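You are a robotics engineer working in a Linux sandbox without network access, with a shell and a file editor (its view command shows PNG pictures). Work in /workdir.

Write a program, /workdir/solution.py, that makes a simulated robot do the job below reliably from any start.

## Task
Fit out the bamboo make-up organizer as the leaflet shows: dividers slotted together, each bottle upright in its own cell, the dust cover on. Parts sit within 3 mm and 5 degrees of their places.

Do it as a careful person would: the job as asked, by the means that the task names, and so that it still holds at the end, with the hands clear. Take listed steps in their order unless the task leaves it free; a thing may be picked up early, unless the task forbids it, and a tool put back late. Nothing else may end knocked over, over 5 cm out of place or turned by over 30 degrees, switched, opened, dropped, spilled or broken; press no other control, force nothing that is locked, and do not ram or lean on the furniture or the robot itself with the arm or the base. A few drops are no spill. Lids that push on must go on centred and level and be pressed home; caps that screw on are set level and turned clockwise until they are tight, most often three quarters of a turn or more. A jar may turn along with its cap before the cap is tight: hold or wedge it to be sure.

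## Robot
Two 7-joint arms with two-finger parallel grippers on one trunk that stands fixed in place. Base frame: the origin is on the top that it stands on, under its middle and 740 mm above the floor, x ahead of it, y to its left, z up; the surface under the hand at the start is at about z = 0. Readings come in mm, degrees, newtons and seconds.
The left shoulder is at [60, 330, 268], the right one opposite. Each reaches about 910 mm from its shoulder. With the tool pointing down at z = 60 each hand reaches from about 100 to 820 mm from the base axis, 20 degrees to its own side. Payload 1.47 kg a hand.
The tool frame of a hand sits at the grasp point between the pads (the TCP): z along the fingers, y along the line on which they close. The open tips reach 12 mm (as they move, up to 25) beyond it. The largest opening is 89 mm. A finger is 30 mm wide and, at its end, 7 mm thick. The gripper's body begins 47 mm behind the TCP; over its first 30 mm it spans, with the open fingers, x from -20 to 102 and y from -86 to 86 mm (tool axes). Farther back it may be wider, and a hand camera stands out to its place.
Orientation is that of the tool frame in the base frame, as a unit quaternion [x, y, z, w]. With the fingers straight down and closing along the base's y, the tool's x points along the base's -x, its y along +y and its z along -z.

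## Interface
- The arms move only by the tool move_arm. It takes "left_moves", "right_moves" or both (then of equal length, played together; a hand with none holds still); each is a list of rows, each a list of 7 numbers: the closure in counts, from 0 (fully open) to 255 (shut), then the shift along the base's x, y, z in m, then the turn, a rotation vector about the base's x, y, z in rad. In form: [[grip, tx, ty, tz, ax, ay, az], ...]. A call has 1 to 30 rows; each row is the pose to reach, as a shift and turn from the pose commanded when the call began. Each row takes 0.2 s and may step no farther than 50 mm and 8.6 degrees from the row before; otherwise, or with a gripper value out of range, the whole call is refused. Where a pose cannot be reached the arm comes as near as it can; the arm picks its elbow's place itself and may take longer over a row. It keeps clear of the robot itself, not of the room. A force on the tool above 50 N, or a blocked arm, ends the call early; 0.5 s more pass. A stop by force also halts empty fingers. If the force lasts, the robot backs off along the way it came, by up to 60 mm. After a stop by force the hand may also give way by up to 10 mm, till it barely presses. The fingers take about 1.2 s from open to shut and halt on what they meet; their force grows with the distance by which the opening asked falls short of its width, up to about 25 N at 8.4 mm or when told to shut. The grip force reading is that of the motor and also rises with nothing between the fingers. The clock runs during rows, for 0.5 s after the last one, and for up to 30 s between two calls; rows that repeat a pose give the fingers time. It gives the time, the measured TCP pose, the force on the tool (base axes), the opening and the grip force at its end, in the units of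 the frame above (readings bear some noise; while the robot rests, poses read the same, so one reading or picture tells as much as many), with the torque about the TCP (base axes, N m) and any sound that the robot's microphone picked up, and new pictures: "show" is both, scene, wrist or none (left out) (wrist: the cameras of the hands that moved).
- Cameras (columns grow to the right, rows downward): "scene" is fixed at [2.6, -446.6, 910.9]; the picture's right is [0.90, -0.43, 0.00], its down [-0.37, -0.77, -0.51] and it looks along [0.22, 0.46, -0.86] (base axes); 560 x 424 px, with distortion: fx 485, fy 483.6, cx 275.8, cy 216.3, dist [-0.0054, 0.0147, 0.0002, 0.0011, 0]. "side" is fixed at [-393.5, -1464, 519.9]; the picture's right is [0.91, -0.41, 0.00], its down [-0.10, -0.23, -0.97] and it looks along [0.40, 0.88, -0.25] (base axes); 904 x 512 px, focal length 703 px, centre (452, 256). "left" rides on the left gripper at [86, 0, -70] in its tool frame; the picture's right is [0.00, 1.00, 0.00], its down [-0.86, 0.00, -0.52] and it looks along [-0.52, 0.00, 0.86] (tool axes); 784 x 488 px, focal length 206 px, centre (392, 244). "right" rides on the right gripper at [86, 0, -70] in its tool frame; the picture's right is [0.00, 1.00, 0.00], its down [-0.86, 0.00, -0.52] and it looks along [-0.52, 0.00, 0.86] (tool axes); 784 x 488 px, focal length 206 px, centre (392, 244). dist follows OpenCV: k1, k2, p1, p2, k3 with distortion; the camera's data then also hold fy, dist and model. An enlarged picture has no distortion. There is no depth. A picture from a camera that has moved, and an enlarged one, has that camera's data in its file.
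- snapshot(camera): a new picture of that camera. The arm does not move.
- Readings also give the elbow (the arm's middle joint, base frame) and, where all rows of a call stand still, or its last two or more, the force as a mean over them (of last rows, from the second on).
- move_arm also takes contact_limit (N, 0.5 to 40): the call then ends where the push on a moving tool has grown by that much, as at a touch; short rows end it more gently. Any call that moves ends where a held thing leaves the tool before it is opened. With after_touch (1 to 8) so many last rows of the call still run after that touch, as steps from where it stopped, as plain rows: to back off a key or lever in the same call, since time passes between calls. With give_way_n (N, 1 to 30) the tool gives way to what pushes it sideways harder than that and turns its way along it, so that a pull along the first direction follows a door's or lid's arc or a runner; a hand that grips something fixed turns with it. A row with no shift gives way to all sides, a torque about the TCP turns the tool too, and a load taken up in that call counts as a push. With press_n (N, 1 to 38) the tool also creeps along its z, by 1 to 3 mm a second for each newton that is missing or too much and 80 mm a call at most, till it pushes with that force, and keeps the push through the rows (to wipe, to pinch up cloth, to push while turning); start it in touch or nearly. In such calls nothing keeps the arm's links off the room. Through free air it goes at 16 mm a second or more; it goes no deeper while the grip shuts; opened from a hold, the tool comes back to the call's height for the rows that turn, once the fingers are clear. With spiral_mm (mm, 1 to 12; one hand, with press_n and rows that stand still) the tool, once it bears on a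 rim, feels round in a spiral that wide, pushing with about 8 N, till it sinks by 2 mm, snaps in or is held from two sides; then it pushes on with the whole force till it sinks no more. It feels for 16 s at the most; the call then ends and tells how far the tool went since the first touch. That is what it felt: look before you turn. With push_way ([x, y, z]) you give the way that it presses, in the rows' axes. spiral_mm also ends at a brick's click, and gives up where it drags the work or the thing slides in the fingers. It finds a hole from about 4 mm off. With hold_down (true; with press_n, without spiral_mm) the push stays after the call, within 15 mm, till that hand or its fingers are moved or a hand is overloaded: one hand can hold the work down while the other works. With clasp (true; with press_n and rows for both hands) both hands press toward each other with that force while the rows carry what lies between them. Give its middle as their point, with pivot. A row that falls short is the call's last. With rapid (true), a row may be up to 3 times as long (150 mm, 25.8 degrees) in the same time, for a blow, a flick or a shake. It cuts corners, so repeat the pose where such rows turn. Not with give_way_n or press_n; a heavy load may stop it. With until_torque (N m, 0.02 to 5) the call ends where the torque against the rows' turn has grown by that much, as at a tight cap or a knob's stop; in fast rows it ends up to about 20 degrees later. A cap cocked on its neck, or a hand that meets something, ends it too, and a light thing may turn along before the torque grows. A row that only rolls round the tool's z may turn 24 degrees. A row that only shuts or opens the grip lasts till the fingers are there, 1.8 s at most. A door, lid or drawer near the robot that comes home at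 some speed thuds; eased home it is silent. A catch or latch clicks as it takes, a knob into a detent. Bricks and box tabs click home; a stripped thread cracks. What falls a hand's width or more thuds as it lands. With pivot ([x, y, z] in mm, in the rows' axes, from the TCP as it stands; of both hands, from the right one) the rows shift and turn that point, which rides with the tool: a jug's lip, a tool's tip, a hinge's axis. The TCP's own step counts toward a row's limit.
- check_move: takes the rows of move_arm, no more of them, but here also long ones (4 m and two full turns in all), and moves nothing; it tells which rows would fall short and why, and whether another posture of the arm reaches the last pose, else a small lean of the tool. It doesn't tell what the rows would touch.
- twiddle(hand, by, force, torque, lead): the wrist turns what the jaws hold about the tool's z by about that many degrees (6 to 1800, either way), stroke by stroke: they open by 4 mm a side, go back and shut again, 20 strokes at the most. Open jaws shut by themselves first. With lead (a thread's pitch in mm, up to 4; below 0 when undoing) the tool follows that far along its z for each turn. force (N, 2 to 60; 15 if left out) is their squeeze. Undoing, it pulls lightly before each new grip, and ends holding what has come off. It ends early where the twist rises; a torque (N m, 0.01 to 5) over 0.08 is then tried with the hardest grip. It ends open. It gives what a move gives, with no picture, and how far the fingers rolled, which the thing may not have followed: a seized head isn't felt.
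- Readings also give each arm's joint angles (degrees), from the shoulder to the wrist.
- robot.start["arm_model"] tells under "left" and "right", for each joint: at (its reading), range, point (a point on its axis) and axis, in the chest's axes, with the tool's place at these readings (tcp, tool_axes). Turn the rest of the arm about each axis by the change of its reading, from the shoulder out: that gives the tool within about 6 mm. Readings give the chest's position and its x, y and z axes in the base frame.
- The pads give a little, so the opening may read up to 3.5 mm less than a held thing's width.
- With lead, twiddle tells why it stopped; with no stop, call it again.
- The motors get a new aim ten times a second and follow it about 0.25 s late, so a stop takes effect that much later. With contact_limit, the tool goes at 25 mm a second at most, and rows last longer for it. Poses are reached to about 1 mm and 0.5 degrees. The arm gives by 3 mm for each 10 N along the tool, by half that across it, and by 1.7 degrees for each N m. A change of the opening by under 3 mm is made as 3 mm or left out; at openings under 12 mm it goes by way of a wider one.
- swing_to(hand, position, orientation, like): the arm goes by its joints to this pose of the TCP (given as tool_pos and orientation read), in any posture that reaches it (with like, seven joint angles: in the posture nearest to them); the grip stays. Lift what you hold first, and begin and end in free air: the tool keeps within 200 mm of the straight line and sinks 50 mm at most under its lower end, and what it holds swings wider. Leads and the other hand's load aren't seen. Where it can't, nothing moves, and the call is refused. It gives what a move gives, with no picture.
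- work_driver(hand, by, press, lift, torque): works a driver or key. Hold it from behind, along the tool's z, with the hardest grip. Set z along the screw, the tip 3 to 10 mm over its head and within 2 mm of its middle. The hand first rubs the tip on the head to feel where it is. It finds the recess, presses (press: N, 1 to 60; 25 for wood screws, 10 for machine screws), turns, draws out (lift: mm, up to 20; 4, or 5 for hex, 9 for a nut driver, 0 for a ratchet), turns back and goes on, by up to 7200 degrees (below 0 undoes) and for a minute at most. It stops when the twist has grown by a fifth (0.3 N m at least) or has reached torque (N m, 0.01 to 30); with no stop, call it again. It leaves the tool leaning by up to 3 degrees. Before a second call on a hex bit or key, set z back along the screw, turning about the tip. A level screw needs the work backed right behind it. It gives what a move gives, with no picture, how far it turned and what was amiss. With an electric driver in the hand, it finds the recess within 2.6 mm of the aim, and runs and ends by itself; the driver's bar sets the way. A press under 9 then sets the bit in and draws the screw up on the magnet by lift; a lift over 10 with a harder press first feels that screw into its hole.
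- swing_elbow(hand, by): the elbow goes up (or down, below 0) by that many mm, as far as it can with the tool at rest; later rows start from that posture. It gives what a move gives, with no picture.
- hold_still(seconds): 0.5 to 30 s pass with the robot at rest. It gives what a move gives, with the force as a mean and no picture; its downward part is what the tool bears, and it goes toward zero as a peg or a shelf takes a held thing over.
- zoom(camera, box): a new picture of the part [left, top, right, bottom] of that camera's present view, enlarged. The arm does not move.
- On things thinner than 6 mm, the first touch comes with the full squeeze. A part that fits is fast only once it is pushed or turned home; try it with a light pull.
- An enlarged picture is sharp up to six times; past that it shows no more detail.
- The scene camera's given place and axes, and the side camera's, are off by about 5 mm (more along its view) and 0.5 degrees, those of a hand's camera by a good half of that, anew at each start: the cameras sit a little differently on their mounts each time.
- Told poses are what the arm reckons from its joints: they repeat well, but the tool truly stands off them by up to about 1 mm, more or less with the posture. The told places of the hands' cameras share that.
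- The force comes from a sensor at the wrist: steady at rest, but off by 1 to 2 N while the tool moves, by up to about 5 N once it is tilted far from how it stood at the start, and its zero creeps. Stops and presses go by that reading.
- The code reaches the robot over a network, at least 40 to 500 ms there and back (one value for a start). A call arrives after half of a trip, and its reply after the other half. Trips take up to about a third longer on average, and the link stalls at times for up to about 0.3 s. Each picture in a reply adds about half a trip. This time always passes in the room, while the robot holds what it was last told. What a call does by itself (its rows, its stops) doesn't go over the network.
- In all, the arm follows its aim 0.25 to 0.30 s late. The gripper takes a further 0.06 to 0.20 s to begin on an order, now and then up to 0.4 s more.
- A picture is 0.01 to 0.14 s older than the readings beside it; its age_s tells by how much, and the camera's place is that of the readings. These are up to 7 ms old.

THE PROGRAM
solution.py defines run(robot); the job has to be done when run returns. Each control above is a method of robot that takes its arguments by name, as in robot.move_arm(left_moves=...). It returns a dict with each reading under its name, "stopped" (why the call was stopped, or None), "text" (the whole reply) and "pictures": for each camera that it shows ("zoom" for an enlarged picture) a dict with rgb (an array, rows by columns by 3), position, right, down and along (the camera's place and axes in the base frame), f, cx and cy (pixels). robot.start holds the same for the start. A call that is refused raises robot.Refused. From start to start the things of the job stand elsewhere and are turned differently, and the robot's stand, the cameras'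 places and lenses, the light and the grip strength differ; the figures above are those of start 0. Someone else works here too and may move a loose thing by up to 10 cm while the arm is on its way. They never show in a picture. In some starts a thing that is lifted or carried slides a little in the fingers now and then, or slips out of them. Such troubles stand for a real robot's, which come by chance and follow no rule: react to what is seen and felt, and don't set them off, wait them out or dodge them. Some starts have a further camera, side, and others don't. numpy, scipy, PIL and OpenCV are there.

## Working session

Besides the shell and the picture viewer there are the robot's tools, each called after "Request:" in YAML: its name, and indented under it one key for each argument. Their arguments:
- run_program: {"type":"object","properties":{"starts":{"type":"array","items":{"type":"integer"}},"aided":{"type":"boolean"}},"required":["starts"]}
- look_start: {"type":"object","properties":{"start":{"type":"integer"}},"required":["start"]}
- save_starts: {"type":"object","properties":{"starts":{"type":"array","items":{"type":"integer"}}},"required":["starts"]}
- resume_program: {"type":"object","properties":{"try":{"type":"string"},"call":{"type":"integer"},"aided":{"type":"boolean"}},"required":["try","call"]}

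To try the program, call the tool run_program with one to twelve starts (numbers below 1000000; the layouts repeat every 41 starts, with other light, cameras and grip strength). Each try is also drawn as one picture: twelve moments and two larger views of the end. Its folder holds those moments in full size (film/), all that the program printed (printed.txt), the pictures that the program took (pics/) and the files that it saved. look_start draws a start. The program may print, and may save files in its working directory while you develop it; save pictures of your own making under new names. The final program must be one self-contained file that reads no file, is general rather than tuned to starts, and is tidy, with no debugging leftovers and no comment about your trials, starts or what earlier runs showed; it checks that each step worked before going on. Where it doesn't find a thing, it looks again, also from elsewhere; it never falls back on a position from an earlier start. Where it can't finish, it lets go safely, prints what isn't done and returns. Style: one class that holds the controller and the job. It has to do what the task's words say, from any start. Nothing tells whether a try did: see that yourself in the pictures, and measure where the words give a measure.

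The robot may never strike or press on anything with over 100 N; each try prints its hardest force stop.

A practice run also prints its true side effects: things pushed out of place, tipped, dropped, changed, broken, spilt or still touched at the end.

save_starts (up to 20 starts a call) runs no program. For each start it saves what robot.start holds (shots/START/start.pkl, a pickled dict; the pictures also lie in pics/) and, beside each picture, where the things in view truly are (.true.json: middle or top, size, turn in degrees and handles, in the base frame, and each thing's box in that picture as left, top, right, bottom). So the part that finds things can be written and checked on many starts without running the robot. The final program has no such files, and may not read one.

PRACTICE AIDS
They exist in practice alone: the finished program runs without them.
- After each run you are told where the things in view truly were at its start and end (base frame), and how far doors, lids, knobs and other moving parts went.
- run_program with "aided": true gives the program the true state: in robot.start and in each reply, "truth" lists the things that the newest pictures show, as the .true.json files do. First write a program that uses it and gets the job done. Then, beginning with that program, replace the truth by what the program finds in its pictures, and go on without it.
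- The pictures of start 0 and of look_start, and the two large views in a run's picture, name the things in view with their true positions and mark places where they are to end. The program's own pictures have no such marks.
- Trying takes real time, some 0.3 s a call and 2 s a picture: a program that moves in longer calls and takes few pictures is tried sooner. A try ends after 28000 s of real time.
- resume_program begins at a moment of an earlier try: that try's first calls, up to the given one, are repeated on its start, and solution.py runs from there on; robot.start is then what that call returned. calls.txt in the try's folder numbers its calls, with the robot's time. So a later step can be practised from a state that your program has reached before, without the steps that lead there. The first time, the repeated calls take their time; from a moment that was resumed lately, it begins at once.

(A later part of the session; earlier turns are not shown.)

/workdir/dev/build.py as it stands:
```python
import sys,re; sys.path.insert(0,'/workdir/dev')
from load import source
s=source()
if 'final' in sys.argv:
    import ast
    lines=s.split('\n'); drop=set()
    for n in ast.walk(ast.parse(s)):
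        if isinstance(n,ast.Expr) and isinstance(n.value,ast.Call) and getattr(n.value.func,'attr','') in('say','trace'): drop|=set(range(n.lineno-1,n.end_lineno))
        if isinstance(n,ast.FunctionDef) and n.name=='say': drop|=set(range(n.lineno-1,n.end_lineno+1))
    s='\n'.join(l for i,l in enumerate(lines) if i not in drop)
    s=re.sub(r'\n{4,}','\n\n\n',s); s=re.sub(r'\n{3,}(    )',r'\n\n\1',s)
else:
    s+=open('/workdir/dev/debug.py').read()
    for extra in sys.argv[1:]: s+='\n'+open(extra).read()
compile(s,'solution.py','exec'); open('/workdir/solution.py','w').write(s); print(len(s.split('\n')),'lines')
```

```bash
cd /workdir; python3 dev/build.py final && python3 dev/lint.py; cat dev/src/d_control.py
```

```text
1787 lines
long [] classes 1
['        """The robot\'s rows for the poses; their turns run on past half a circle."""', "            print(f'Stopped: {trouble}. Not done:', ', '.join(part.name for part in self.parts if not part.done))"]

# ---------------------------------------------------------------- the robot and its job

ROW_SHIFT, ROW_TURN = 35.0, 8.0
CARRY_HEIGHT = 100.0
OPEN = 88.0
MAX_SPAN = 635.0
FOUND = 0.5
MAX_TRIES = 12
MEETING_PLACE = (330.0, 0.0, 200.0)
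# Where a hand may wait: bearing and distance from its shoulder, and height.
PARKING = ((80, 430, 260), (100, 430, 260), (120, 430, 260), (60, 430, 260), (30, 400, 330), (0, 330, 480),
           (-20, 300, 520))


class OrganizerJob:
    def __init__(self, robot):
        self.robot = robot
        self.hands = [Record(name=name, side=side, shoulder=np.array([60.0, 330.0 * side, 268.0]), opening=OPEN,
                             mount=Record(pose=np.eye(4)), load=None, parked=False)
                      for name, side in (('left', 1), ('right', -1))]
        self.note(robot.start)
        for hand in self.hands:
            first = self.view_from(hand, robot.start['pictures'][hand.name])
            hand.camera = Record(pose=inv(hand.tool) @ first.told, focal=first.focal, centre=first.centre,
                                 size=np.array(first.rgb.shape[1::-1]))
        self.fixtures = [Record(shape=POST, pose=np.eye(4))]
        self.fixtures += [Record(shape=PILLAR, pose=frame(hand.shoulder * (1, 1, 0))) for hand in self.hands]
        self.leaflet = Record(shape=LEAFLET, pose=None)
        self.tray = Record(shape=TRAY, pose=None)
        self.holder = Record(shape=HOLDER, pose=None)
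        self.table = self.latest_view = None
        self.parts = self.list_parts()

    @staticmethod
    def list_parts():
        """The parts in the leaflet's order, with their seats in the tray's frame.

        A part is pinched, `width` across, with the fingertips `tip` above its foot, at one of the `spots` along it.
        """
        def part(name, kind, paint, form, seat, period, width, tip, spots=(0,), rack_row=None):
            return Record(name=name, kind=kind, paint=paint, shape=form, seat=seat, period=period, width=width,
                          tip=tip, spots=spots, rack_row=rack_row, pose=None, last_seen=None, done=False, failed=[])

        parts = [part(f'long divider {n + 1}', 'divider', 'walnut', LONG, level(x, 0, 90, FLOOR), 180, 5, 13,
                      (0, -46, 46, -55, 55), RACK_ROWS[1 - n]) for n, x in enumerate(LONG_SLOTS)]
        parts += [part(f'short divider {n + 1}', 'divider', 'maple', SHORT, level(0, y, 0, FLOOR), 360, 5, 13,
                       (-8, 41), RACK_ROWS[3 - n]) for n, y in enumerate(SHORT_SLOTS)]
        for kind, x, period, width, tip in (('foundation', -49, 180, 19, 54), ('lacquer', -8, 180, 16, 52),
                                            ('serum', 41, 0, 20, 51.5)):
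            parts += [part(f'{paint} {kind}', kind, paint, bottle_shape(kind, paint), level(x, y, 0, FLOOR), period,
                           width, tip) for paint, y in zip(COLOURS[kind], CELL_ROWS)]
        return parts + [part('dust cover', 'cover', 'wood', COVER, level(0, 0, 0, FLOOR), 180, 24, 90)]

    # ------------------------------------------------------------ moving

    def note(self, reading):
        """Takes in what the robot tells about its hands."""
        self.reading = reading
        for hand in self.hands:
            place, turn, force, hand.gap, hand.joints = (reading[f'{hand.name}_{key}'] for key in (
                'tool_pos', 'orientation', 'contact_force', 'opening', 'joint angles'))
            hand.tool, hand.force = frame(place, Rotation.from_quat(turn).as_matrix()), np.array(force, float)
            if hand.load:
                hand.load.pose = hand.tool @ hand.hold

    @staticmethod
    def rows(hand, poses):
        """The robot's rows for the poses; their turns run on past half a circle."""
        grip = int(np.interp(hand.opening, (0, 8.1, 15.9, 26.1, 46.8, 68.1, 88), (255, 230, 210, 180, 120, 60, 0)))
        rows, before = [], np.zeros(3)
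        for pose in poses:
            turn = np.radians(untwist(pose @ inv(hand.tool))[3:])
            before = min(turn, turn * (1 - 2 * np.pi / max(norm(turn), 1e-6)), key=lambda way: norm(way - before))
            rows.append([grip, *((pose[:3, 3] - hand.tool[:3, 3]) / 1000).tolist(), *before.tolist()])
        return {hand.name + '_moves': rows}

    def play(self, hand, poses, **options):
        """Takes the hand through poses that lie a row apart; tells whether it got to the last, with its load."""
        hand.parked = False
        for first in range(0, len(poses), 20):
            batch = poses[first:first + 20]
            batch = self.line(hand.tool, batch[0]) + batch[1:]
            self.note(self.robot.move_arm(**self.rows(hand, batch), **options))
            for carrier in self.hands:
                if carrier.load and not self.holds(carrier):
                    self.catch_up_with_load(carrier)
                    return False
            off = untwist(inv(batch[-1]) @ hand.tool)
            if self.reading['stopped'] or norm(off[:3]) > 8 or norm(off[3:]) > 3:
                return False
        return True

    @staticmethod
    def holds(hand):
        return -3.8 < hand.gap - hand.width < 2

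    def catch_up_with_load(self, hand):
        """The fingers have closed further: the load has dropped, or has slid till they hold a thinner part of it."""
        self.note(self.robot.hold_still(seconds=0.5))
        if hand.gap < 2:
            self.lose(hand.load)
            hand.load = None
        else:
            self.say('NARROWED', hand.gap)
            hand.width = hand.gap
            self.measure_load(hand, slid=26)

    def set_fingers(self, hand, opening):
        hand.opening = opening
        self.play(hand, [hand.tool] * 3)

    @staticmethod
    def line(start, end, stride=ROW_SHIFT):
        shift, turn = end[:3, 3] - start[:3, 3], untwist(end @ inv(start))[3:]
        count = int(np.ceil(max(norm(shift) / stride, norm(turn) / ROW_TURN, 1.001) - 0.01))
        return [frame(start[:3, 3] + t * shift, twist(np.r_[0, 0, 0, t * turn])[:3, :3] @ start[:3, :3])
                for t in np.arange(1, count + 1) / count]

    def slide(self, hand, end, stride=ROW_SHIFT):
        return self.play(hand, self.line(hand.tool, end, stride) + [end] * 2)

    def feel(self, hand, end, limit=4):
        """Goes straight and slowly toward a pose; tells whether the tool met nothing on the way."""
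        return self.play(hand, self.line(hand.tool, end, 5) + [end], contact_limit=limit)

    def settle(self, hand, end, within=0.4):
        """Works off what the arm is short of a pose close by."""
        for _ in range(4):
            off = untwist(inv(end) @ hand.tool)
            if norm(off[:3]) < within and norm(off[3:]) < within / 2:
                break
            if not self.play(hand, [end @ twist(0.25 * off)] * 3):
                return False
        return True

    @staticmethod
    def roll(hand, tool):
        """How far the camera is turned from pointing away from the shoulder; the last joint ends at about 180."""
        angle = wrap(heading_of(tool) - bearing(wrist_of(tool) - hand.shoulder))
        if tool is hand.tool:
            joint = hand.side * hand.joints[6]
            return joint + wrap(angle - joint)
        return angle

    def strain(self, hand, tool):
        """Grows as the arm nears the ends of its range; infinite beyond them."""
        wrist, roll = wrist_of(tool), abs(self.roll(hand, tool))
        span, to_other = norm(wrist - hand.shoulder), norm(wrist[:2] - hand.shoulder[:2] * (1, -1))
        if not 150 < span < MAX_SPAN or roll > 160:
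            return np.inf
        return (roll / 110) ** 4 + sum(max(excess, 0) ** 2 for excess in (
            (span - 480) / 80, (260 - span) / 50, (300 - to_other) / 70))

    def sweep(self, hand, start, end, bulge, first_roll):
        """Poses along a line, or an arc if it bulges sideways, with the wrist rolling the way that it can."""
        a, b = start[:3, 3], end[:3, 3]
        side = np.cross((0, 0, 1), b - a) * bulge
        leans = [inv(spin('z', heading_of(tool))) @ frame((0, 0, 0), tool[:3, :3]) for tool in (start, end)]
        lean = untwist(leans[1] @ inv(leans[0]))

        def place(t):
            return a + t * (b - a) + 4 * t * (1 - t) * side

        stations = wrist_of(start), *map(place, (0.25, 0.5, 0.75)), wrist_of(end)
        turn = wrap(np.diff([bearing(p - hand.shoulder) for p in stations])).sum() + self.roll(hand, end) - first_roll
        count = int(np.ceil(max(np.hypot(norm(b - a), 4 * norm(side)) / ROW_SHIFT,
                                (abs(turn) + norm(lean)) / ROW_TURN, 1e-6)))
        return [frame(place(t)) @ spin('z', heading_of(start) + t * turn) @ twist(t * lean) @ leans[0]
                for t in np.arange(1, count + 1) / count]

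    def things(self, *but):
        """All whose place is known, except those named."""
        bodies = [self.leaflet, *self.fixtures, self.tray, self.holder, *self.parts]
        return [b for b in bodies if b.pose is not None and not any(b is other for other in but)]

    def cloud(self, *but):
        return np.vstack([carry(body.pose, body.shape.cloud) for body in self.things(*but)])

    def wall_gap(self, points):
        return WALL_BEHIND_LEAFLET - carry(inv(self.leaflet.pose), points)[:, 1].max()

    def room(self, tool, opening, cloud, load=None):
        """The least distance from the hand, and from a load given as (shape, hold), to anything else."""
        boxes = hand_blocks(opening)
        corners = carry(tool, boxes[:, np.array(list(itertools.product((0, 1), repeat=3))), range(3)].reshape(-1, 3))
        gaps = [corners[:, 2].min() + 3, self.wall_gap(corners)]
        for pose, solids in [(tool, boxes)] + ([(tool @ load[1], load[0].box[None])] if load else []):
            local = carry(inv(pose), cloud)
            near = ((local > solids[:, 0].min(0) - 25) & (local < solids[:, 1].max(0) + 25)).all(1)
            gaps.append(gap_to(solids, local[near]))
        return min(gaps)

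    def routes(self, hand, start, end, opening, cloud, load=None):
        """Clear ways that rise, cross and sink, as poses a row apart; first those short and well off the shoulder."""
        lowest, options = min(max(start[2, 3], end[2, 3]), 200), []
        longest = max(MAX_SPAN, *(norm(wrist_of(tool) - hand.shoulder) + 20 for tool in (start, end)))
        off_wall = min(130, self.wall_gap([wrist_of(start), wrist_of(end)]) - 5)
        for extra, bulge in itertools.product((0, 30, 70, 130, 200), (0, 0.2, -0.2, 0.45, -0.45)):
            up, over = (raised(tool, max(lowest + extra - tool[2, 3], 0)) for tool in (start, end))
            way = self.sweep(hand, up, over, bulge, self.roll(hand, start))
            wrists = np.array([wrist_of(tool) for tool in way])
            arms = wrists - hand.shoulder
            if extra and np.allclose([up, over], [start, end]):
                continue
            if norm(arms, axis=1).max() < longest and abs(bearing(arms.T)).max() < 145 \
                    and self.wall_gap(wrists) > off_wall:
                cost = extra / 50 + 3 * abs(bulge) + max(300 - norm(arms[:, :2], axis=1).min(), 0) / 40
                options.append((cost, self.line(start, up) + way + self.line(over, end)))
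        ends = min(self.room(tool, opening, cloud, load) for tool in (start, end))
        tight = []
        for _, way in sorted(options, key=first_of):
            room = min(self.room(tool, opening, cloud, load) for tool in way)
            if room >= np.clip(ends - 1, 0.5, 18):
                yield way + [end]
            elif room >= 8:
                tight.append(way + [end])
        yield from tight

    def in_reach(self, hand, poses):
        return 'fall short' not in self.robot.check_move(**self.rows(hand, thinned(poses, 30)))['text']

    def make_way_for(self, hand):
        """Parks the other hand, and tells whether that is now out of the way."""
        return all(self.park(other) for other in self.hands if other is not hand)

    def travel(self, hand, end, opening=None):
        """Takes the hand to a pose through free air; tells whether it got there."""
        return self.make_way_for(hand) and self.cross(hand, end, opening)

    @staticmethod
    def bulk(hand):
        """The hand's opening, and its load as (shape, hold), as `room` takes them."""
        return (hand.width, (hand.load.shape, hand.hold)) if hand.load else (hand.opening, None)

    def cross(self, hand, end, opening=None):
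        width, load = self.bulk(hand)
        opening = hand.opening if load or opening is None else opening
        for remedy in (None, self.raise_elbow, self.step_clear):
            if remedy is None or remedy(hand):
                routes = self.routes(hand, hand.tool, end, max(width, opening), self.cloud(hand.load), load)
                for way in itertools.islice(routes, 3):
                    if self.in_reach(hand, way):
                        hand.opening = opening
                        return self.play(hand, way)
        return False

    def raise_elbow(self, hand):
        """Tells whether the elbow moved."""
        before = self.reading[hand.name + '_elbow']
        self.note(self.robot.swing_elbow(hand=hand.name, by=300))
        return norm(np.subtract(self.reading[hand.name + '_elbow'], before)) > 15

    def step_clear(self, hand):
        """Steps aside if the hand cannot rise freely from where it is; tells whether it did."""
        cloud, (width, load) = self.cloud(hand.load), self.bulk(hand)
        if self.room(raised(hand.tool, 100), width, cloud, load) > 15 and self.in_reach(hand, [raised(hand.tool, 40)]):
            return False
        away = bearing(min((hand.tool[:3, 3] - other.shoulder for other in self.hands), key=norm))
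        need = np.clip(self.room(hand.tool, width, cloud, load) - 1, 0.5, 10)
        for rise, turn in itertools.product((60, 25), (0, 45, -45, 90, -90)):
            way = self.line(hand.tool, frame(60 * unit(away + turn) + (0, 0, rise)) @ hand.tool, 10)
            if min(self.room(tool, width, cloud, load) for tool in way) >= need and self.in_reach(hand, way):
                self.say('STEP CLEAR', hand.name, rise, turn)
                return self.play(hand, way)
        return False

    def park(self, hand):
        """Takes an empty hand out to its own side, or else high up, where it is in nobody's way."""
        if not (hand.parked or hand.load):
            spots = [frame(hand.shoulder * (1, 1, 0) + distance * unit(hand.side * angle) + (0, 0, height))
                     @ pointing_down(hand.side * angle) for angle, distance, height in PARKING]
            if not any(self.is_free(spot) and self.cross(hand, spot) for spot in spots):
                self.say('NO PARKING', hand.name)
                self.step_clear(hand)
            self.raise_elbow(hand)
            hand.parked = hand.tool[2, 3] > 180
        return hand.parked

    def is_free(self, tool):
        """Whether the open hand has room to spare in this pose."""
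        return self.room(tool, OPEN, self.cloud()) > 15 and self.wall_gap([wrist_of(tool)]) > 130

    def hands_for(self, place):
        """The hand with a load, or else both, the one that has it easier first."""
        return [hand for hand in self.hands if hand.load] or sorted(
            self.hands, key=lambda hand: norm(place[:2] - hand.shoulder[:2]) + 150 * hand.parked)

    # ------------------------------------------------------------ looking

    @staticmethod
    def view_from(hand, picture):
        axes = Rotation.from_matrix(np.array([picture['right'], picture['down'], picture['along']]).T).as_matrix()
        return Record(rgb=picture['rgb'], told=frame(picture['position'], axes), mount=hand.mount, focal=picture['f'],
                      centre=np.array([picture['cx'], picture['cy']]) - 0.5, tool=hand.tool,
                      opening=hand.gap, cache={})

    def look(self, hand, *bodies, margin=25):
        """A picture from the hand's camera, enlarged to the bodies or else to what lies clear of the fingers."""
        camera = hand.camera
        low, high = camera.size * (0.2, 0), camera.size * (0.8, 0.6)
        if bodies:
            points = np.vstack([carry(body.pose, body.shape.edges[::3, :3]) for body in bodies])
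            points = points[:, None] + block((-margin, margin), (-margin, margin), [0])
            local = carry(inv(hand.tool @ camera.pose @ hand.mount.pose), points.reshape(-1, 3))
            pixels = camera.centre + camera.focal * local[:, :2] / np.maximum(local[:, 2:], 20)
            low = pixels.min(0).clip(0, camera.size * 0.7 - 80)
            high = pixels.max(0).clip(low + 80, camera.size * (1, 0.7))
        reply = self.robot.zoom(camera=hand.name, box=[int(v) for v in (*low, *high)])
        self.latest_view = self.view_from(hand, reply['pictures']['zoom'])
        return self.latest_view

    def look_down_at(self, hand, place, height, rolls):
        """Brings the camera over a place, or as near as the shoulder allows, with the first wrist roll in reach."""
        outward = np.asarray(place) - hand.shoulder[:2]
        place = hand.shoulder[:2] + outward * max(1, 270 / norm(outward))
        for roll in rolls:
            heading = bearing(outward) + roll
            tool = frame((*(place - (86 - 0.2 * (height + 40)) * unit(heading)[:2]), height)) @ pointing_down(heading)
            if self.strain(hand, tool) < np.inf and self.is_free(tool) and self.travel(hand, tool, OPEN):
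                return True
        return False
```

```bash
cd /workdir && cat dev/src/e_find.py; cat dev/c36.py; cat dev/c20.py; cat dev/inj8.py
```

```text
    # ------------------------------------------------------------ finding things

    def find_leaflet(self, views):
        facing = [level(*(620 * unit(angle))[:2], angle - 90 + yaw)
                  for angle in (-30, -10, 10, 30) for yaw in range(-60, 61, 5)]
        score, pose = max((search(SHEET, [pose @ spin('z', yaw) for yaw in (-2, 0, 2)], views, [], disc(18, 6), 6)[0]
                           for _, pose in search(SHEET, facing, views, [], disc(150, 15), 15)[:5]), key=first_of)
        sheet = Record(shape=SHEET, pose=pose)
        fit(sheet, views, [], (20, 20, 0, 0, 0, 5), 8)
        self.leaflet.pose = sheet.pose if score > 0.6 else None
        return score > 0.6

    def survey(self):
        """Pictures of the whole work area from above."""
        views = []
        for hand in self.hands:
            for x, y, heading in ((330, 330, 0), (330, 450, 135), (270, 300, 90), (240, 0, -90), (200, 130, -140)):
                tool = frame((x, y * hand.side, 320)) @ pointing_down(heading * hand.side)
                if self.is_free(tool) and self.travel(hand, tool, OPEN):
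                    views.append(self.look(hand))
        return views

    @staticmethod
    def match(form, guesses, views, others, span, step):
        """The best of the poses guessed for a thing that rests on something level, as (rating, pose)."""
        views = best_views(views, carry(guesses[0], form.middle), others) or views[-1:]
        return best_fit(form, guesses, views, others, disc(span, step), step, ON_TABLE)

    def spot(self, form, guesses, views, others, span, step):
        """The best match of a shape among groups of guessed poses, as (rating, pose)."""
        return best_apart(form, [self.match(form, group, views, others, span, step) for group in guesses], others)

    def at_patches(self, paint, height, radius, stances, views, others):
        """For each of the likeliest patches of a paint, the poses of a thing there in all of the stances."""
        return [[level(*place) @ stance for stance in stances]
                for place in colour_spots(paint, height, radius, views, others, self.table, 5 if radius < 30 else 4)]

    def contents(self):
        return [part for part in self.parts if part.pose is not None and lies_over(self.tray, part.pose[:3, 3])
                and not any(hand.load is part for hand in self.hands)]

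    def move_tray(self, pose):
        for part in self.contents():
            part.pose = pose @ inv(self.tray.pose) @ part.pose
        self.tray.pose = pose

    def find_tray(self, views):
        """Finds the tray; if it was seen before, it is taken to have turned by less than a right angle."""
        others = self.things(self.tray, *self.contents())
        guesses = self.at_patches('wood', 30, 70, [spin('z', yaw) for yaw in range(0, 180, 6)], views, others)
        score, pose = self.spot(TRAY, guesses, views, others, 30, 5)
        if score < FOUND:
            return False
        if self.tray.pose is not None and abs(wrap(yaw_of(pose) - yaw_of(self.tray.pose))) > 90:
            pose = pose @ spin('z', 180)
        self.move_tray(pose)
        return True

    def calibrate(self, hand, earlier):
        """Learns how the camera sits on the hand by looking at the tray from all round; gives those views."""
        views, others = [], self.things(self.tray)
        for height, rolls in ((215, (-115, -95, -75)), (160, (-40, -20, -60)), (215, (40, 60, 20)),
                              (160, (115, 95, 75))):
            if self.look_down_at(hand, self.tray.pose[:2, 3], height, rolls):
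                views.append(self.look(hand, self.tray))
        far = best_views([view for view in earlier if view.mount is hand.mount], self.tray.pose[:3, 3], others)
        if len(views) >= 3:
            share = fit_mount(self.tray, views + far, others, hand.mount)
            self.say('calibrate', hand.name, len(views), len(far), share, untwist(hand.mount.pose))
            if share > 0.85:
                return views
        hand.mount.pose = np.eye(4)
        return None

    def racked(self):
        return [part for part in self.parts if part.rack_row is not None]

    def put_at(self, part, pose):
        """Notes where a part is; for a racked one the pose is its holder's."""
        if part.rack_row is None:
            part.pose = pose
            return
        self.holder.pose = pose
        for divider in self.racked():
            divider.pose = pose @ frame((0, divider.rack_row, FLOOR))

    def of_kind(self, kind):
        return [part for part in self.parts if part.kind == kind]

    def landed(self, pose):
        """The pose, given as on the table, raised onto the tray or the holder if it lies over one."""
        place = pose[:3, 3]
        if lies_over(self.tray, place):
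            return raised(pose, FLOOR if stands(pose) else RIM)
        return raised(pose, (FLOOR if abs(pose[2, 2]) > 0.3 else RACK_POSTS) * lies_over(self.holder, place))

    @staticmethod
    def match_askew(part, pose, views, others):
        """The best match of a bottle close to a pose, which it may be somewhat askew to."""
        middle = frame(part.shape.middle)
        turns = block((-12, 0, 12), (-12, 0, 12), (-25, 0, 25) if part.period else [0])
        shifts = block(range(-6, 7, 3), range(-6, 7, 3), range(-12, 21, 4))
        return best_fit(part.shape, [pose @ middle @ spin('XYZ', turn) @ inv(middle) for turn in turns], views, others,
                        shifts, 3, (4, 4, 4, 8, 8, 8))

    def spot_on_tray(self, part, views, others):
        """The best match of a bottle that has fallen onto the tray, where it may rest at any slant."""
        form, tray, middle = part.shape, self.tray.pose, frame(part.shape.middle)
        guesses = [tray @ level(0, 0, yaw, z) for yaw in range(0, part.period or 1, 30) for z in (FLOOR, RIM)]
        guesses += [tray @ frame((0, 0, 52)) @ spin('ZYZ', turn) @ inv(middle)
                    for turn in block(range(0, 360, 30), (30, 58, 88), range(0, part.period or 1, 90))]
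        all_over = block(range(-78, 79, 6), range(-90, 91, 6), [0]) @ tray[:3, :3].T
        rough = search(form, guesses, views, others, all_over, 6)
        return best_apart(form, [self.match_askew(part, pose, views, others) for _, pose in rough[:10]], others)

    def spot_leaning(self, part, views, others):
        """The best match of a bottle near where it was seen, allowing that it leans on something."""
        form, middle = part.shape, frame(part.shape.middle)
        guesses = [frame(carry(part.pose, form.middle)) @ spin('ZYZ', turn) @ inv(middle)
                   for turn in block(range(0, 360, 30), (10, 30, 50, 70, 88), range(0, part.period or 1, 45))]
        rough = search(form, guesses, views, others, block(range(-24, 25, 4), range(-24, 25, 4), (-8, 0, 8)), 4)
        starts = [part.pose] + [pose for _, pose in rough[:6]]
        score, pose = best_apart(form, [self.match_askew(part, start, views, others) for start in starts], others)
        return max(self.match(form, [part.pose], views, others, 9, 1.5), (score - 0.03, pose), key=first_of)

    def spot_fallen(self, part, views, others):
        """The best match of a part that has moved or fallen, where it was lost or elsewhere, standing or lying.

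        The table comes first. Glare may hide a lying foundation's shade, and the tray's many edges may mimic a part.
        """
        thin = part.kind == 'divider'
        falls = {'divider': ((90, 0), (60, 0), (120, 0)), 'serum': ((90, 0),)}.get(part.kind, ((90, 0), (0, 90)))
        stances = [np.eye(4)] + [grounded(part.shape, spin('xy', fall)) for fall in falls]
        guesses = [[level(*part.last_seen[:2, 3], yaw_of(part.last_seen))]]
        for stance in stances:
            turns = [spin('z', yaw) @ stance for yaw in range(0, 360, 6 if thin else 15)]
            for paint, height in [(part.paint, 20)] if stands(stance) else [(part.paint, 10), ('any', 0)]:
                guesses += self.at_patches(paint, height, 35 if thin else 18, turns, views, others)[:2]
        found = [self.spot(part.shape, [[self.landed(pose) for pose in group]], views, others,
                           *((32, 4) if thin else (27, 3))) for group in guesses]
        glare = 0.08 * (part.kind == 'foundation')
        on_table = max(((score + glare * (not stands(pose)), pose) for score, pose in found
                        if not any(lies_over(body, pose[:3, 3], 11) for body in (self.tray, self.leaflet))),
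                       key=first_of, default=(0, None))
        if on_table[0] >= FOUND:
            return on_table
        score, pose = max(found, key=first_of) if thin else self.spot_on_tray(part, views, others)
        return score - 0.15, pose

    def spot_cover(self, part, views, others):
        """The best match of the cover, by its knob. It stands free of all else, unless it was lost at the tray."""
        at_tray = part.last_seen is not None and lies_over(self.tray, part.last_seen[:3, 3], 100)
        taken = KDTree(self.cloud(part)[:, :2])
        guesses = [[self.landed(pose)] for pose, in self.at_patches('wood', 104, 12, [np.eye(4)], views, others)
                   if at_tray or taken.query(pose[:2, 3])[0] > 55]
        score, pose = self.spot(KNOB, guesses, views, others, 12, 2)
        _, pose = self.match(COVER, [pose @ spin('z', yaw) for yaw in range(0, 180, 2)], views, others, 2, 2)
        return score, pose

    def find(self, part, views):
        """Looks for a part all over the views, and tells whether it is there.

        At first any foundation that is not yet accounted for will do, as their shades lie close together.
        """
        others = self.things(part)
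        if part.rack_row is not None:
            middle = np.mean([p.rack_row for p in self.racked() if p.paint == part.paint])
            stances = [spin('z', yaw) @ frame((0, -middle, 0)) for yaw in range(0, 360, 6)]
            guesses = self.at_patches(part.paint, 30, 45, stances, views, others)
            score, pose = self.spot(rack_shape(self.racked()), guesses, views, others, 35, 5)
        elif part.kind == 'cover':
            score, pose = self.spot_cover(part, views, others)
        elif part.last_seen is not None:
            score, pose = self.spot_fallen(part, views, others)
        else:
            stances = [spin('z', yaw) for yaw in range(0, part.period or 1, 20)]
            alike = self.of_kind(part.kind) if part.kind == 'foundation' else [part]
            score, pose = max((self.spot(like.shape, self.at_patches(like.paint, 25, 18, stances, views, others),
                                         views, others, 12, 3) for like in alike), key=first_of)
        self.say('find', part.name, score, untwist(pose))
        if score >= FOUND:
            self.put_at(part, pose)
        return score >= FOUND

    def look_around(self, seek, last_seen=None):
        """Takes ever more pictures, first near the pose last seen, till `seek` finds what it wants in them."""
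        views, place = [], np.zeros(2) if last_seen is None else last_seen[:2, 3]
        hands = self.hands_for(place)
        stops = [(hand, place, 260, rolls) for hand in hands if last_seen is not None
                 for rolls in ((0, 40, -40, 80), (90, -90, 110, -110))]
        stops += [(hand, np.array([x, y * hand.side]), 300, (0, 60, -60, 110, -110))
                  for hand in hands for x, y in itertools.product((60, 260, 460), (130, 420))]
        for stop in stops:
            if self.look_down_at(*stop):
                views.append(self.look(stop[0]))
                if seek(views[-2:]):
                    return True
        return seek(views)

    def lose(self, part):
        """Forgets where a part is, and with a racked one where its rack is."""
        for lost in [part] if part.rack_row is None else self.racked() + [self.holder]:
            lost.last_seen, lost.pose, lost.done = lost.pose, None, False

    def locate(self, views=()):
        """Finds all the parts whose place is not known; those of clearest colour first."""
        order = sorted(self.parts, key=lambda part: part.paint in ('beige', 'brown', 'cream', 'wood'))
        for part in order if views else ():
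            if part.pose is None:
                self.find(part, views)
        for part in order:
            if part.pose is None and not self.look_around(lambda more: self.find(part, more), part.last_seen):
                raise RuntimeError(f'the {part.name} was not found')

    def close_views(self, body, asides, height):
        """Views of a thing from over points that lie so far to its side, where a hand can get there."""
        views = []
        for aside in asides:
            place = carry(body.pose, body.shape.middle)[:2] + aside * unit(yaw_of(body.pose) + 90)[:2]
            for hand in self.hands_for(place):
                if self.look_down_at(hand, place, height, (0, 50, -50, 100, -100)):
                    views.append(self.look(hand, body))
                    break
        return views

    @staticmethod
    def spot_divider(part, views, others):
        """The best match of a loose divider in views of its faces.

        It may stand or lie, askew or not, which its outline shows; its notches then show which way round it is.
        """
        form, middle = part.shape, frame(part.shape.middle)
        plate = shape((part.paint, form.corners), pitch=1.7, stress_ends=3)
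        start = level(*carry(part.pose, form.middle)[:2], yaw_of(part.pose))
        axes = start[:3, :3]
        shifts, found = block(range(-12, 13, 4), range(-21, 22, 3), range(0, 43, 3)) @ axes.T, []
        for roll in range(0, 180, 30):
            guesses = [start @ grounded(form, spin('ZYX', turn))
                       for turn in block(range(-6, 7, 3), range(-28, 29, 4), [roll])]
            _, pose = best_fit(plate, guesses, views, others, shifts, 3, (4, 4, 4, 10, 4, 4), axes)
            guesses = [pose @ middle @ spin('x', more) @ inv(middle) for more in range(-15, 16, 5)]
            found.append(best_fit(plate, guesses, views, others, block([0], range(-4, 5), range(-4, 5)) @ axes.T, 1,
                                  (2, 2, 2, 4, 2, 2), axes))
        flips = [np.eye(4)] + [spin(axis, 180) for axis in 'xyz']
        found = [best_fit(form, [pose @ middle @ flip @ inv(middle)], views, others,
                          block(range(-18, 19), (-1, 0, 1), (-1, 0, 1)) @ pose[:3, :3].T, 1, (2, 2, 2, 4, 2, 2), axes)
                 for _, pose in found for flip in flips]
        return best_apart(form, found, others)

    def study(self, part, surroundings, spot):
        """Measures a part that may rest askew from two sides; tells whether it is there."""
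        views = self.close_views(surroundings, (85, -85), 150)
        score, pose = spot(part, views, self.things(part)) if views else (0, None)
        self.say('study', score, len(views))
        if score > FOUND:
            part.pose = pose
        return score > FOUND

    def inspect(self, part):
        """Confirms a part from close by, seeking it anew if it is not where it was."""
        for _ in range(4):
            self.locate()
            upright = part.pose[2, 2] > 0.99 and part.pose[2, 3] < FLOOR + 4
            slotted = self.near_seat(part, 3) and not part.failed
            on_tray = lies_over(self.tray, part.pose[:3, 3])
            if part.kind == 'divider' and part.rack_row is None and not slotted:
                there = self.study(part, part, self.spot_divider)
            elif part.kind in COLOURS and on_tray and not upright:
                there = self.study(part, self.tray, self.spot_on_tray)
            elif part.kind in COLOURS and not on_tray and (part.failed or part.last_seen is not None):
                there = self.study(part, part, self.spot_leaning)
            else:
                there = any(self.recheck(part, view) for view in self.close_views(part, [0], 200))
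            if there:
                return
            self.lose(part)
        raise RuntimeError(f'the {part.name} could not be seen closely')

    def paleness(self, part):
        """How pale a foundation's shade is, judged by its richest pixels, which are free of glare."""
        self.inspect(part)
        view = self.latest_view
        points, paints = skin_in_sight(view, part, self.things(part))
        shoulder = carry(part.pose, block(range(-7, 8, 2), [*range(-15, -10), *range(11, 16)], [50]))
        points = np.vstack([points[paints == part.paint], shoulder[in_sight(view, shoulder, [], part)]])
        tone = np.array(tones(view, project(view, points)[0]))
        hue, saturation, light = np.median(tone[:, tone[1] >= np.percentile(tone[1], 60)], axis=1)
        self.say('tone', hue, saturation, light)
        return hue + (light - saturation) / 2

    def sort_foundations(self):
        """Tells the foundations apart by their order in paleness, which no colour cast upsets."""
        seen = [(self.paleness(part), part.pose) for part in self.of_kind('foundation')]
        for part, (_, pose) in zip(self.of_kind('foundation'), sorted(seen, key=first_of, reverse=True)):
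            part.pose = pose

    def take_stock(self):
        """Finds everything, and calibrates both cameras on the way."""
        views = [self.view_from(hand, self.robot.start['pictures'][hand.name]) for hand in self.hands]
        while not self.find_leaflet(views):
            if len(views) > 4:
                raise RuntimeError('the leaflet was not found, so the free room is unknown')
            for hand in self.hands:
                self.slide(hand, raised(hand.tool, 70))
                views.append(self.view_from(hand, self.robot.snapshot(camera=hand.name)['pictures'][hand.name]))
        for hand in self.hands:
            self.slide(hand, raised(hand.tool, max(320 - hand.tool[2, 3], 0)))
        views += self.survey()
        self.table = table_outline(views)
        if not (self.find_tray(views) or self.look_around(self.find_tray)):
            raise RuntimeError('the tray was not found')
        for hand in self.hands[::-1]:
            close = self.calibrate(hand, views) or (self.look_around(self.find_tray, self.tray.pose)
                                                    and self.calibrate(hand, []))
            if not close:
                raise RuntimeError(f'the {hand.name} camera could not be calibrated')
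            views += close
        ways = [self.tray.pose, self.tray.pose @ spin('z', 180)]
        self.tray.pose = max(ways, key=lambda pose: rating(Record(shape=RIBS, pose=pose), close, [self.tray]))
        self.locate(views)
        self.sort_foundations()

    def recheck_tray(self, hand):
        """Refines the tray's pose from a close view; tells whether it is still there."""
        view, others = self.look(hand, self.tray, margin=8), self.things(self.tray)
        seen = Record(shape=TRAY, pose=self.match(TRAY, [self.tray.pose], [view], others, 3, 1.5)[1])
        share = fit(seen, [view], others, ON_TABLE, 1)
        self.say('tray', share, untwist(inv(self.tray.pose) @ seen.pose)[[0, 1, 5]])
        if share > 0.65:
            self.move_tray(seen.pose)
        return share > 0.65

    def recheck(self, part, view):
        """Refines the pose of a part at rest from a close view; tells whether it is still there.

        A loose divider is seen edge-on here, which does not show where it is along its length.
        """
        if part.rack_row is not None:
            form, body, others = rack_shape(self.racked()), self.holder, self.things(self.holder, *self.racked())
        else:
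            form, body, others = part.shape, part, self.things(part)
        yaws = {'cover': range(-6, 7, 2), 'divider': (-3, 0, 3)}.get(part.kind, (-12, 0, 12))
        guesses = [frame(body.pose[:3, 3], (spin('z', yaw) @ body.pose)[:3, :3]) for yaw in yaws]
        loose = part.kind == 'divider' and body is part
        if loose:
            axes = spin('z', yaw_of(part.pose))[:3, :3]
            score, pose = best_fit(form, guesses, [view], others, block([0], range(-3, 4), [0]) @ axes.T, 1,
                                   (0, 2, 0, 0, 0, 2), axes)
        else:
            score, pose = self.match(form, guesses, [view], others, 9, 1.5)
            if score < FOUND:
                score, pose = max((score + 0.1, pose), self.match(form, guesses, [view], others, 45, 3), key=first_of)
        if part.kind in ('foundation', 'lacquer') and stands(pose):
            askew = self.match(form, [pose @ spin('z', yaw) for yaw in range(30, 151, 15)], [view], others, 3, 1.5)
            score, pose = askew if askew[0] > score + 0.03 else (score, pose)
        self.say('recheck', part.name, score, untwist(inv(body.pose) @ pose)[[0, 1, 5]])
        there = score >= (0.35 if loose else 0.45)
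        if there:
            self.put_at(part, pose)
        return there
from c20 import *
import itertools
V=load_run('041_start135'); v=V[37]; J=job_at(v); p=J.parts[1]; p.pose=None
t=S.raised(v.tool,50); cl=J.cloud()
print('tool',t[:3,3],t[:3,2],[(dz,round(float(J.room(S.raised(t,dz),0,cl)),1),round(float(J.room(S.raised(t,dz),88,cl)),1)) for dz in(-50,-20,0,20,40,80,120)])
V=load_run('041_start114'); J=job_at(V[92])
for h in J.hands: h.parked=False; h.tool=None
p=J.parts[3]; cloud=J.cloud(p); rows=[]
print(S.carry(p.pose,p.shape.middle),p.pose[:3,2])
for c,pinch,w in itertools.chain(J.pinches(p),J.edge_pinches(p)):
    t=p.pose@pinch; way=[t]+J.line(t,J.hover(t,p),25)
    st=[float(round(J.strain(h,t),1)) for h in J.hands]
    rows.append((float(round(min(J.room(x,w+11,cloud) for x in way),1)),st,int(pinch[0,3]),round(np.degrees(np.arccos(np.clip(-t[2,2],-1,1)))),w))
for f in (lambda r:r[4]==5, lambda r:r[4]==5 and min(r[1])<99, lambda r:r[4]>5 and min(r[1])<99): print(sorted(filter(f,rows),key=lambda r:-r[0])[:4])
"""offline re-find of dropped parts"""
import sys,re,glob,ast,time; sys.path.insert(0,'/workdir/dev')
from show import *
from numpy.linalg import norm,inv
def job_at(v):
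    J=S.OrganizerJob.__new__(S.OrganizerJob); J.parts=J.list_parts()
    J.hands=[Record(name=n,side=s,shoulder=np.array([60.,330*s,268]),load=None) for n,s in(('left',1),('right',-1))]
    J.fixtures=[Record(shape=S.POST,pose=np.eye(4))]+[Record(shape=S.PILLAR,pose=S.frame(h.shoulder*(1,1,0))) for h in J.hands]
    J.leaflet=Record(shape=S.LEAFLET,pose=v.leaflet); J.tray=Record(shape=S.TRAY,pose=v.poses['tray']); J.holder=Record(shape=S.HOLDER,pose=v.holder); J.table=v.table
    for p in J.parts:
        p.pose=v.poses.get(p.name)
        if p.name not in v.racked: p.rack_row=None
    return J
def cases(pattern='023_*'):
    for d in sorted(glob.glob('/workdir/runs/'+pattern)):
        run=d.split('/')[-1]; V=None
        for l in open(d+'/log.txt'):
            m=re.match(r'.*\|v(\d+)\] landed (.*) from \[(.*?)\] (-?\d+) (\[.*)',l)
            if m:
                V=V or load_run(run)
                yield run,V,int(m[1]),m[2],S.level(*map(float,m[3].split()),int(m[4]),100),ast.literal_eval(m[5])
if __name__=='__main__':
  want=sys.argv[1] if len(sys.argv)>1 else ''; ok=0;n=0
  for run,V,i,name,last,ts in cases():
    if not re.search(want,name): continue
    J=job_at(V[i]); p=[p for p in J.parts if p.name==name][0]; p.last_seen=last; p.pose=None
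    t0=time.process_time(); score,pose=J.spot_fallen(p,[V[i]],J.things(p))
    c=S.carry(pose,p.shape.middle); t=min(ts,key=lambda t:norm(c-t[0]))
    dy=S.wrap(S.yaw_of(pose)-t[1],p.period) if p.period and t[2]<20 else 0
    good=norm(c-t[0])<9 and abs(dy)<12 and S.stands(pose)==(t[2]<35); ok+=good; n+=1
    if not good or score<.6: print(run[4:],i,name,'%.2f'%score,(c-t[0]).round(),'dyaw %.0f'%dy,'tilt',t[2],S.stands(pose),'GOOD' if good else '','%.1fs'%(time.process_time()-t0))
    V[i].cache.clear()
  print(ok,n)
# bottles are let go once, by the tray's edge or next to another thing
class Inj8(Dev):
    dropped = set()

    def lift(self, hand):
        ok, part = super().lift(hand), hand.load
        if not ok or part.kind not in COLOURS or part.name in self.dropped:
            return ok
        self.dropped.add(part.name)
        rng = np.random.default_rng(int(abs(hand.tool[0, 3]) * 1000))
        for _ in range(6):
            loose = [p for p in self.parts if p.kind in COLOURS and p is not part and not p.done and p.pose is not None]
            if rng.random() < 0.7 or not loose:
                out, along, side = rng.uniform(8, 19), rng.uniform(-1, 1), rng.choice((-1, 1))
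                goal = carry(self.tray.pose, (side * (79 + out), 91 * along, 0) if rng.random() < 0.5 else (79 * along, side * (91 + out), 0))
            elif rng.random() < 0.5:
                goal = carry(self.holder.pose, (rng.choice((-1, 1)) * rng.uniform(25, 55), rng.uniform(-75, 75), 0))
            else:
                goal = loose[rng.integers(len(loose))].pose[:3, 3] + rng.uniform(32, 44) * unit(rng.uniform(0, 360))
            end = frame((goal - part.pose[:3, 3]) * (1, 1, 0)) @ hand.tool
            if self.strain(hand, end) < 6 and self.travel(hand, end):
                break
        if not hand.load:
            return False
        lower = raised(hand.tool, -rng.uniform(0, 75))
        if self.room(lower, hand.width + 8, self.cloud(part), (part.shape, hand.hold)) > 2:
            self.slide(hand, lower)
        hand.load, hand.opening = None, hand.width + 8
        self.play(hand, [hand.tool] * 6)
        self.set_fingers(hand, 0)
        self.lose(part)
        self.fresh = part
        return False

    def find(self, part, views):
        if getattr(self, 'fresh', None) is part:
            self.fresh = None
            ts = [t for t in self.truth if part.name.split()[0] in t['name'] and part.kind in t['name']]
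            self.say('landed', part.name, 'from', part.last_seen[:3, 3].round(), [(t['centre'], t['yaw'], t['tilt'], t['foot_top_z']) for t in ts])
        return super().find(part, views)

    def install(self, part):
        try:
            super().install(part)
        except RuntimeError as e:
            self.say('FAILED', e)
            raise

    def say(self, *words):
        super().say(*words)
        self.events = [e for e in self.events if re.search('FAILED|SHORT|NO PLAN', e)]
Dev = Inj8
```

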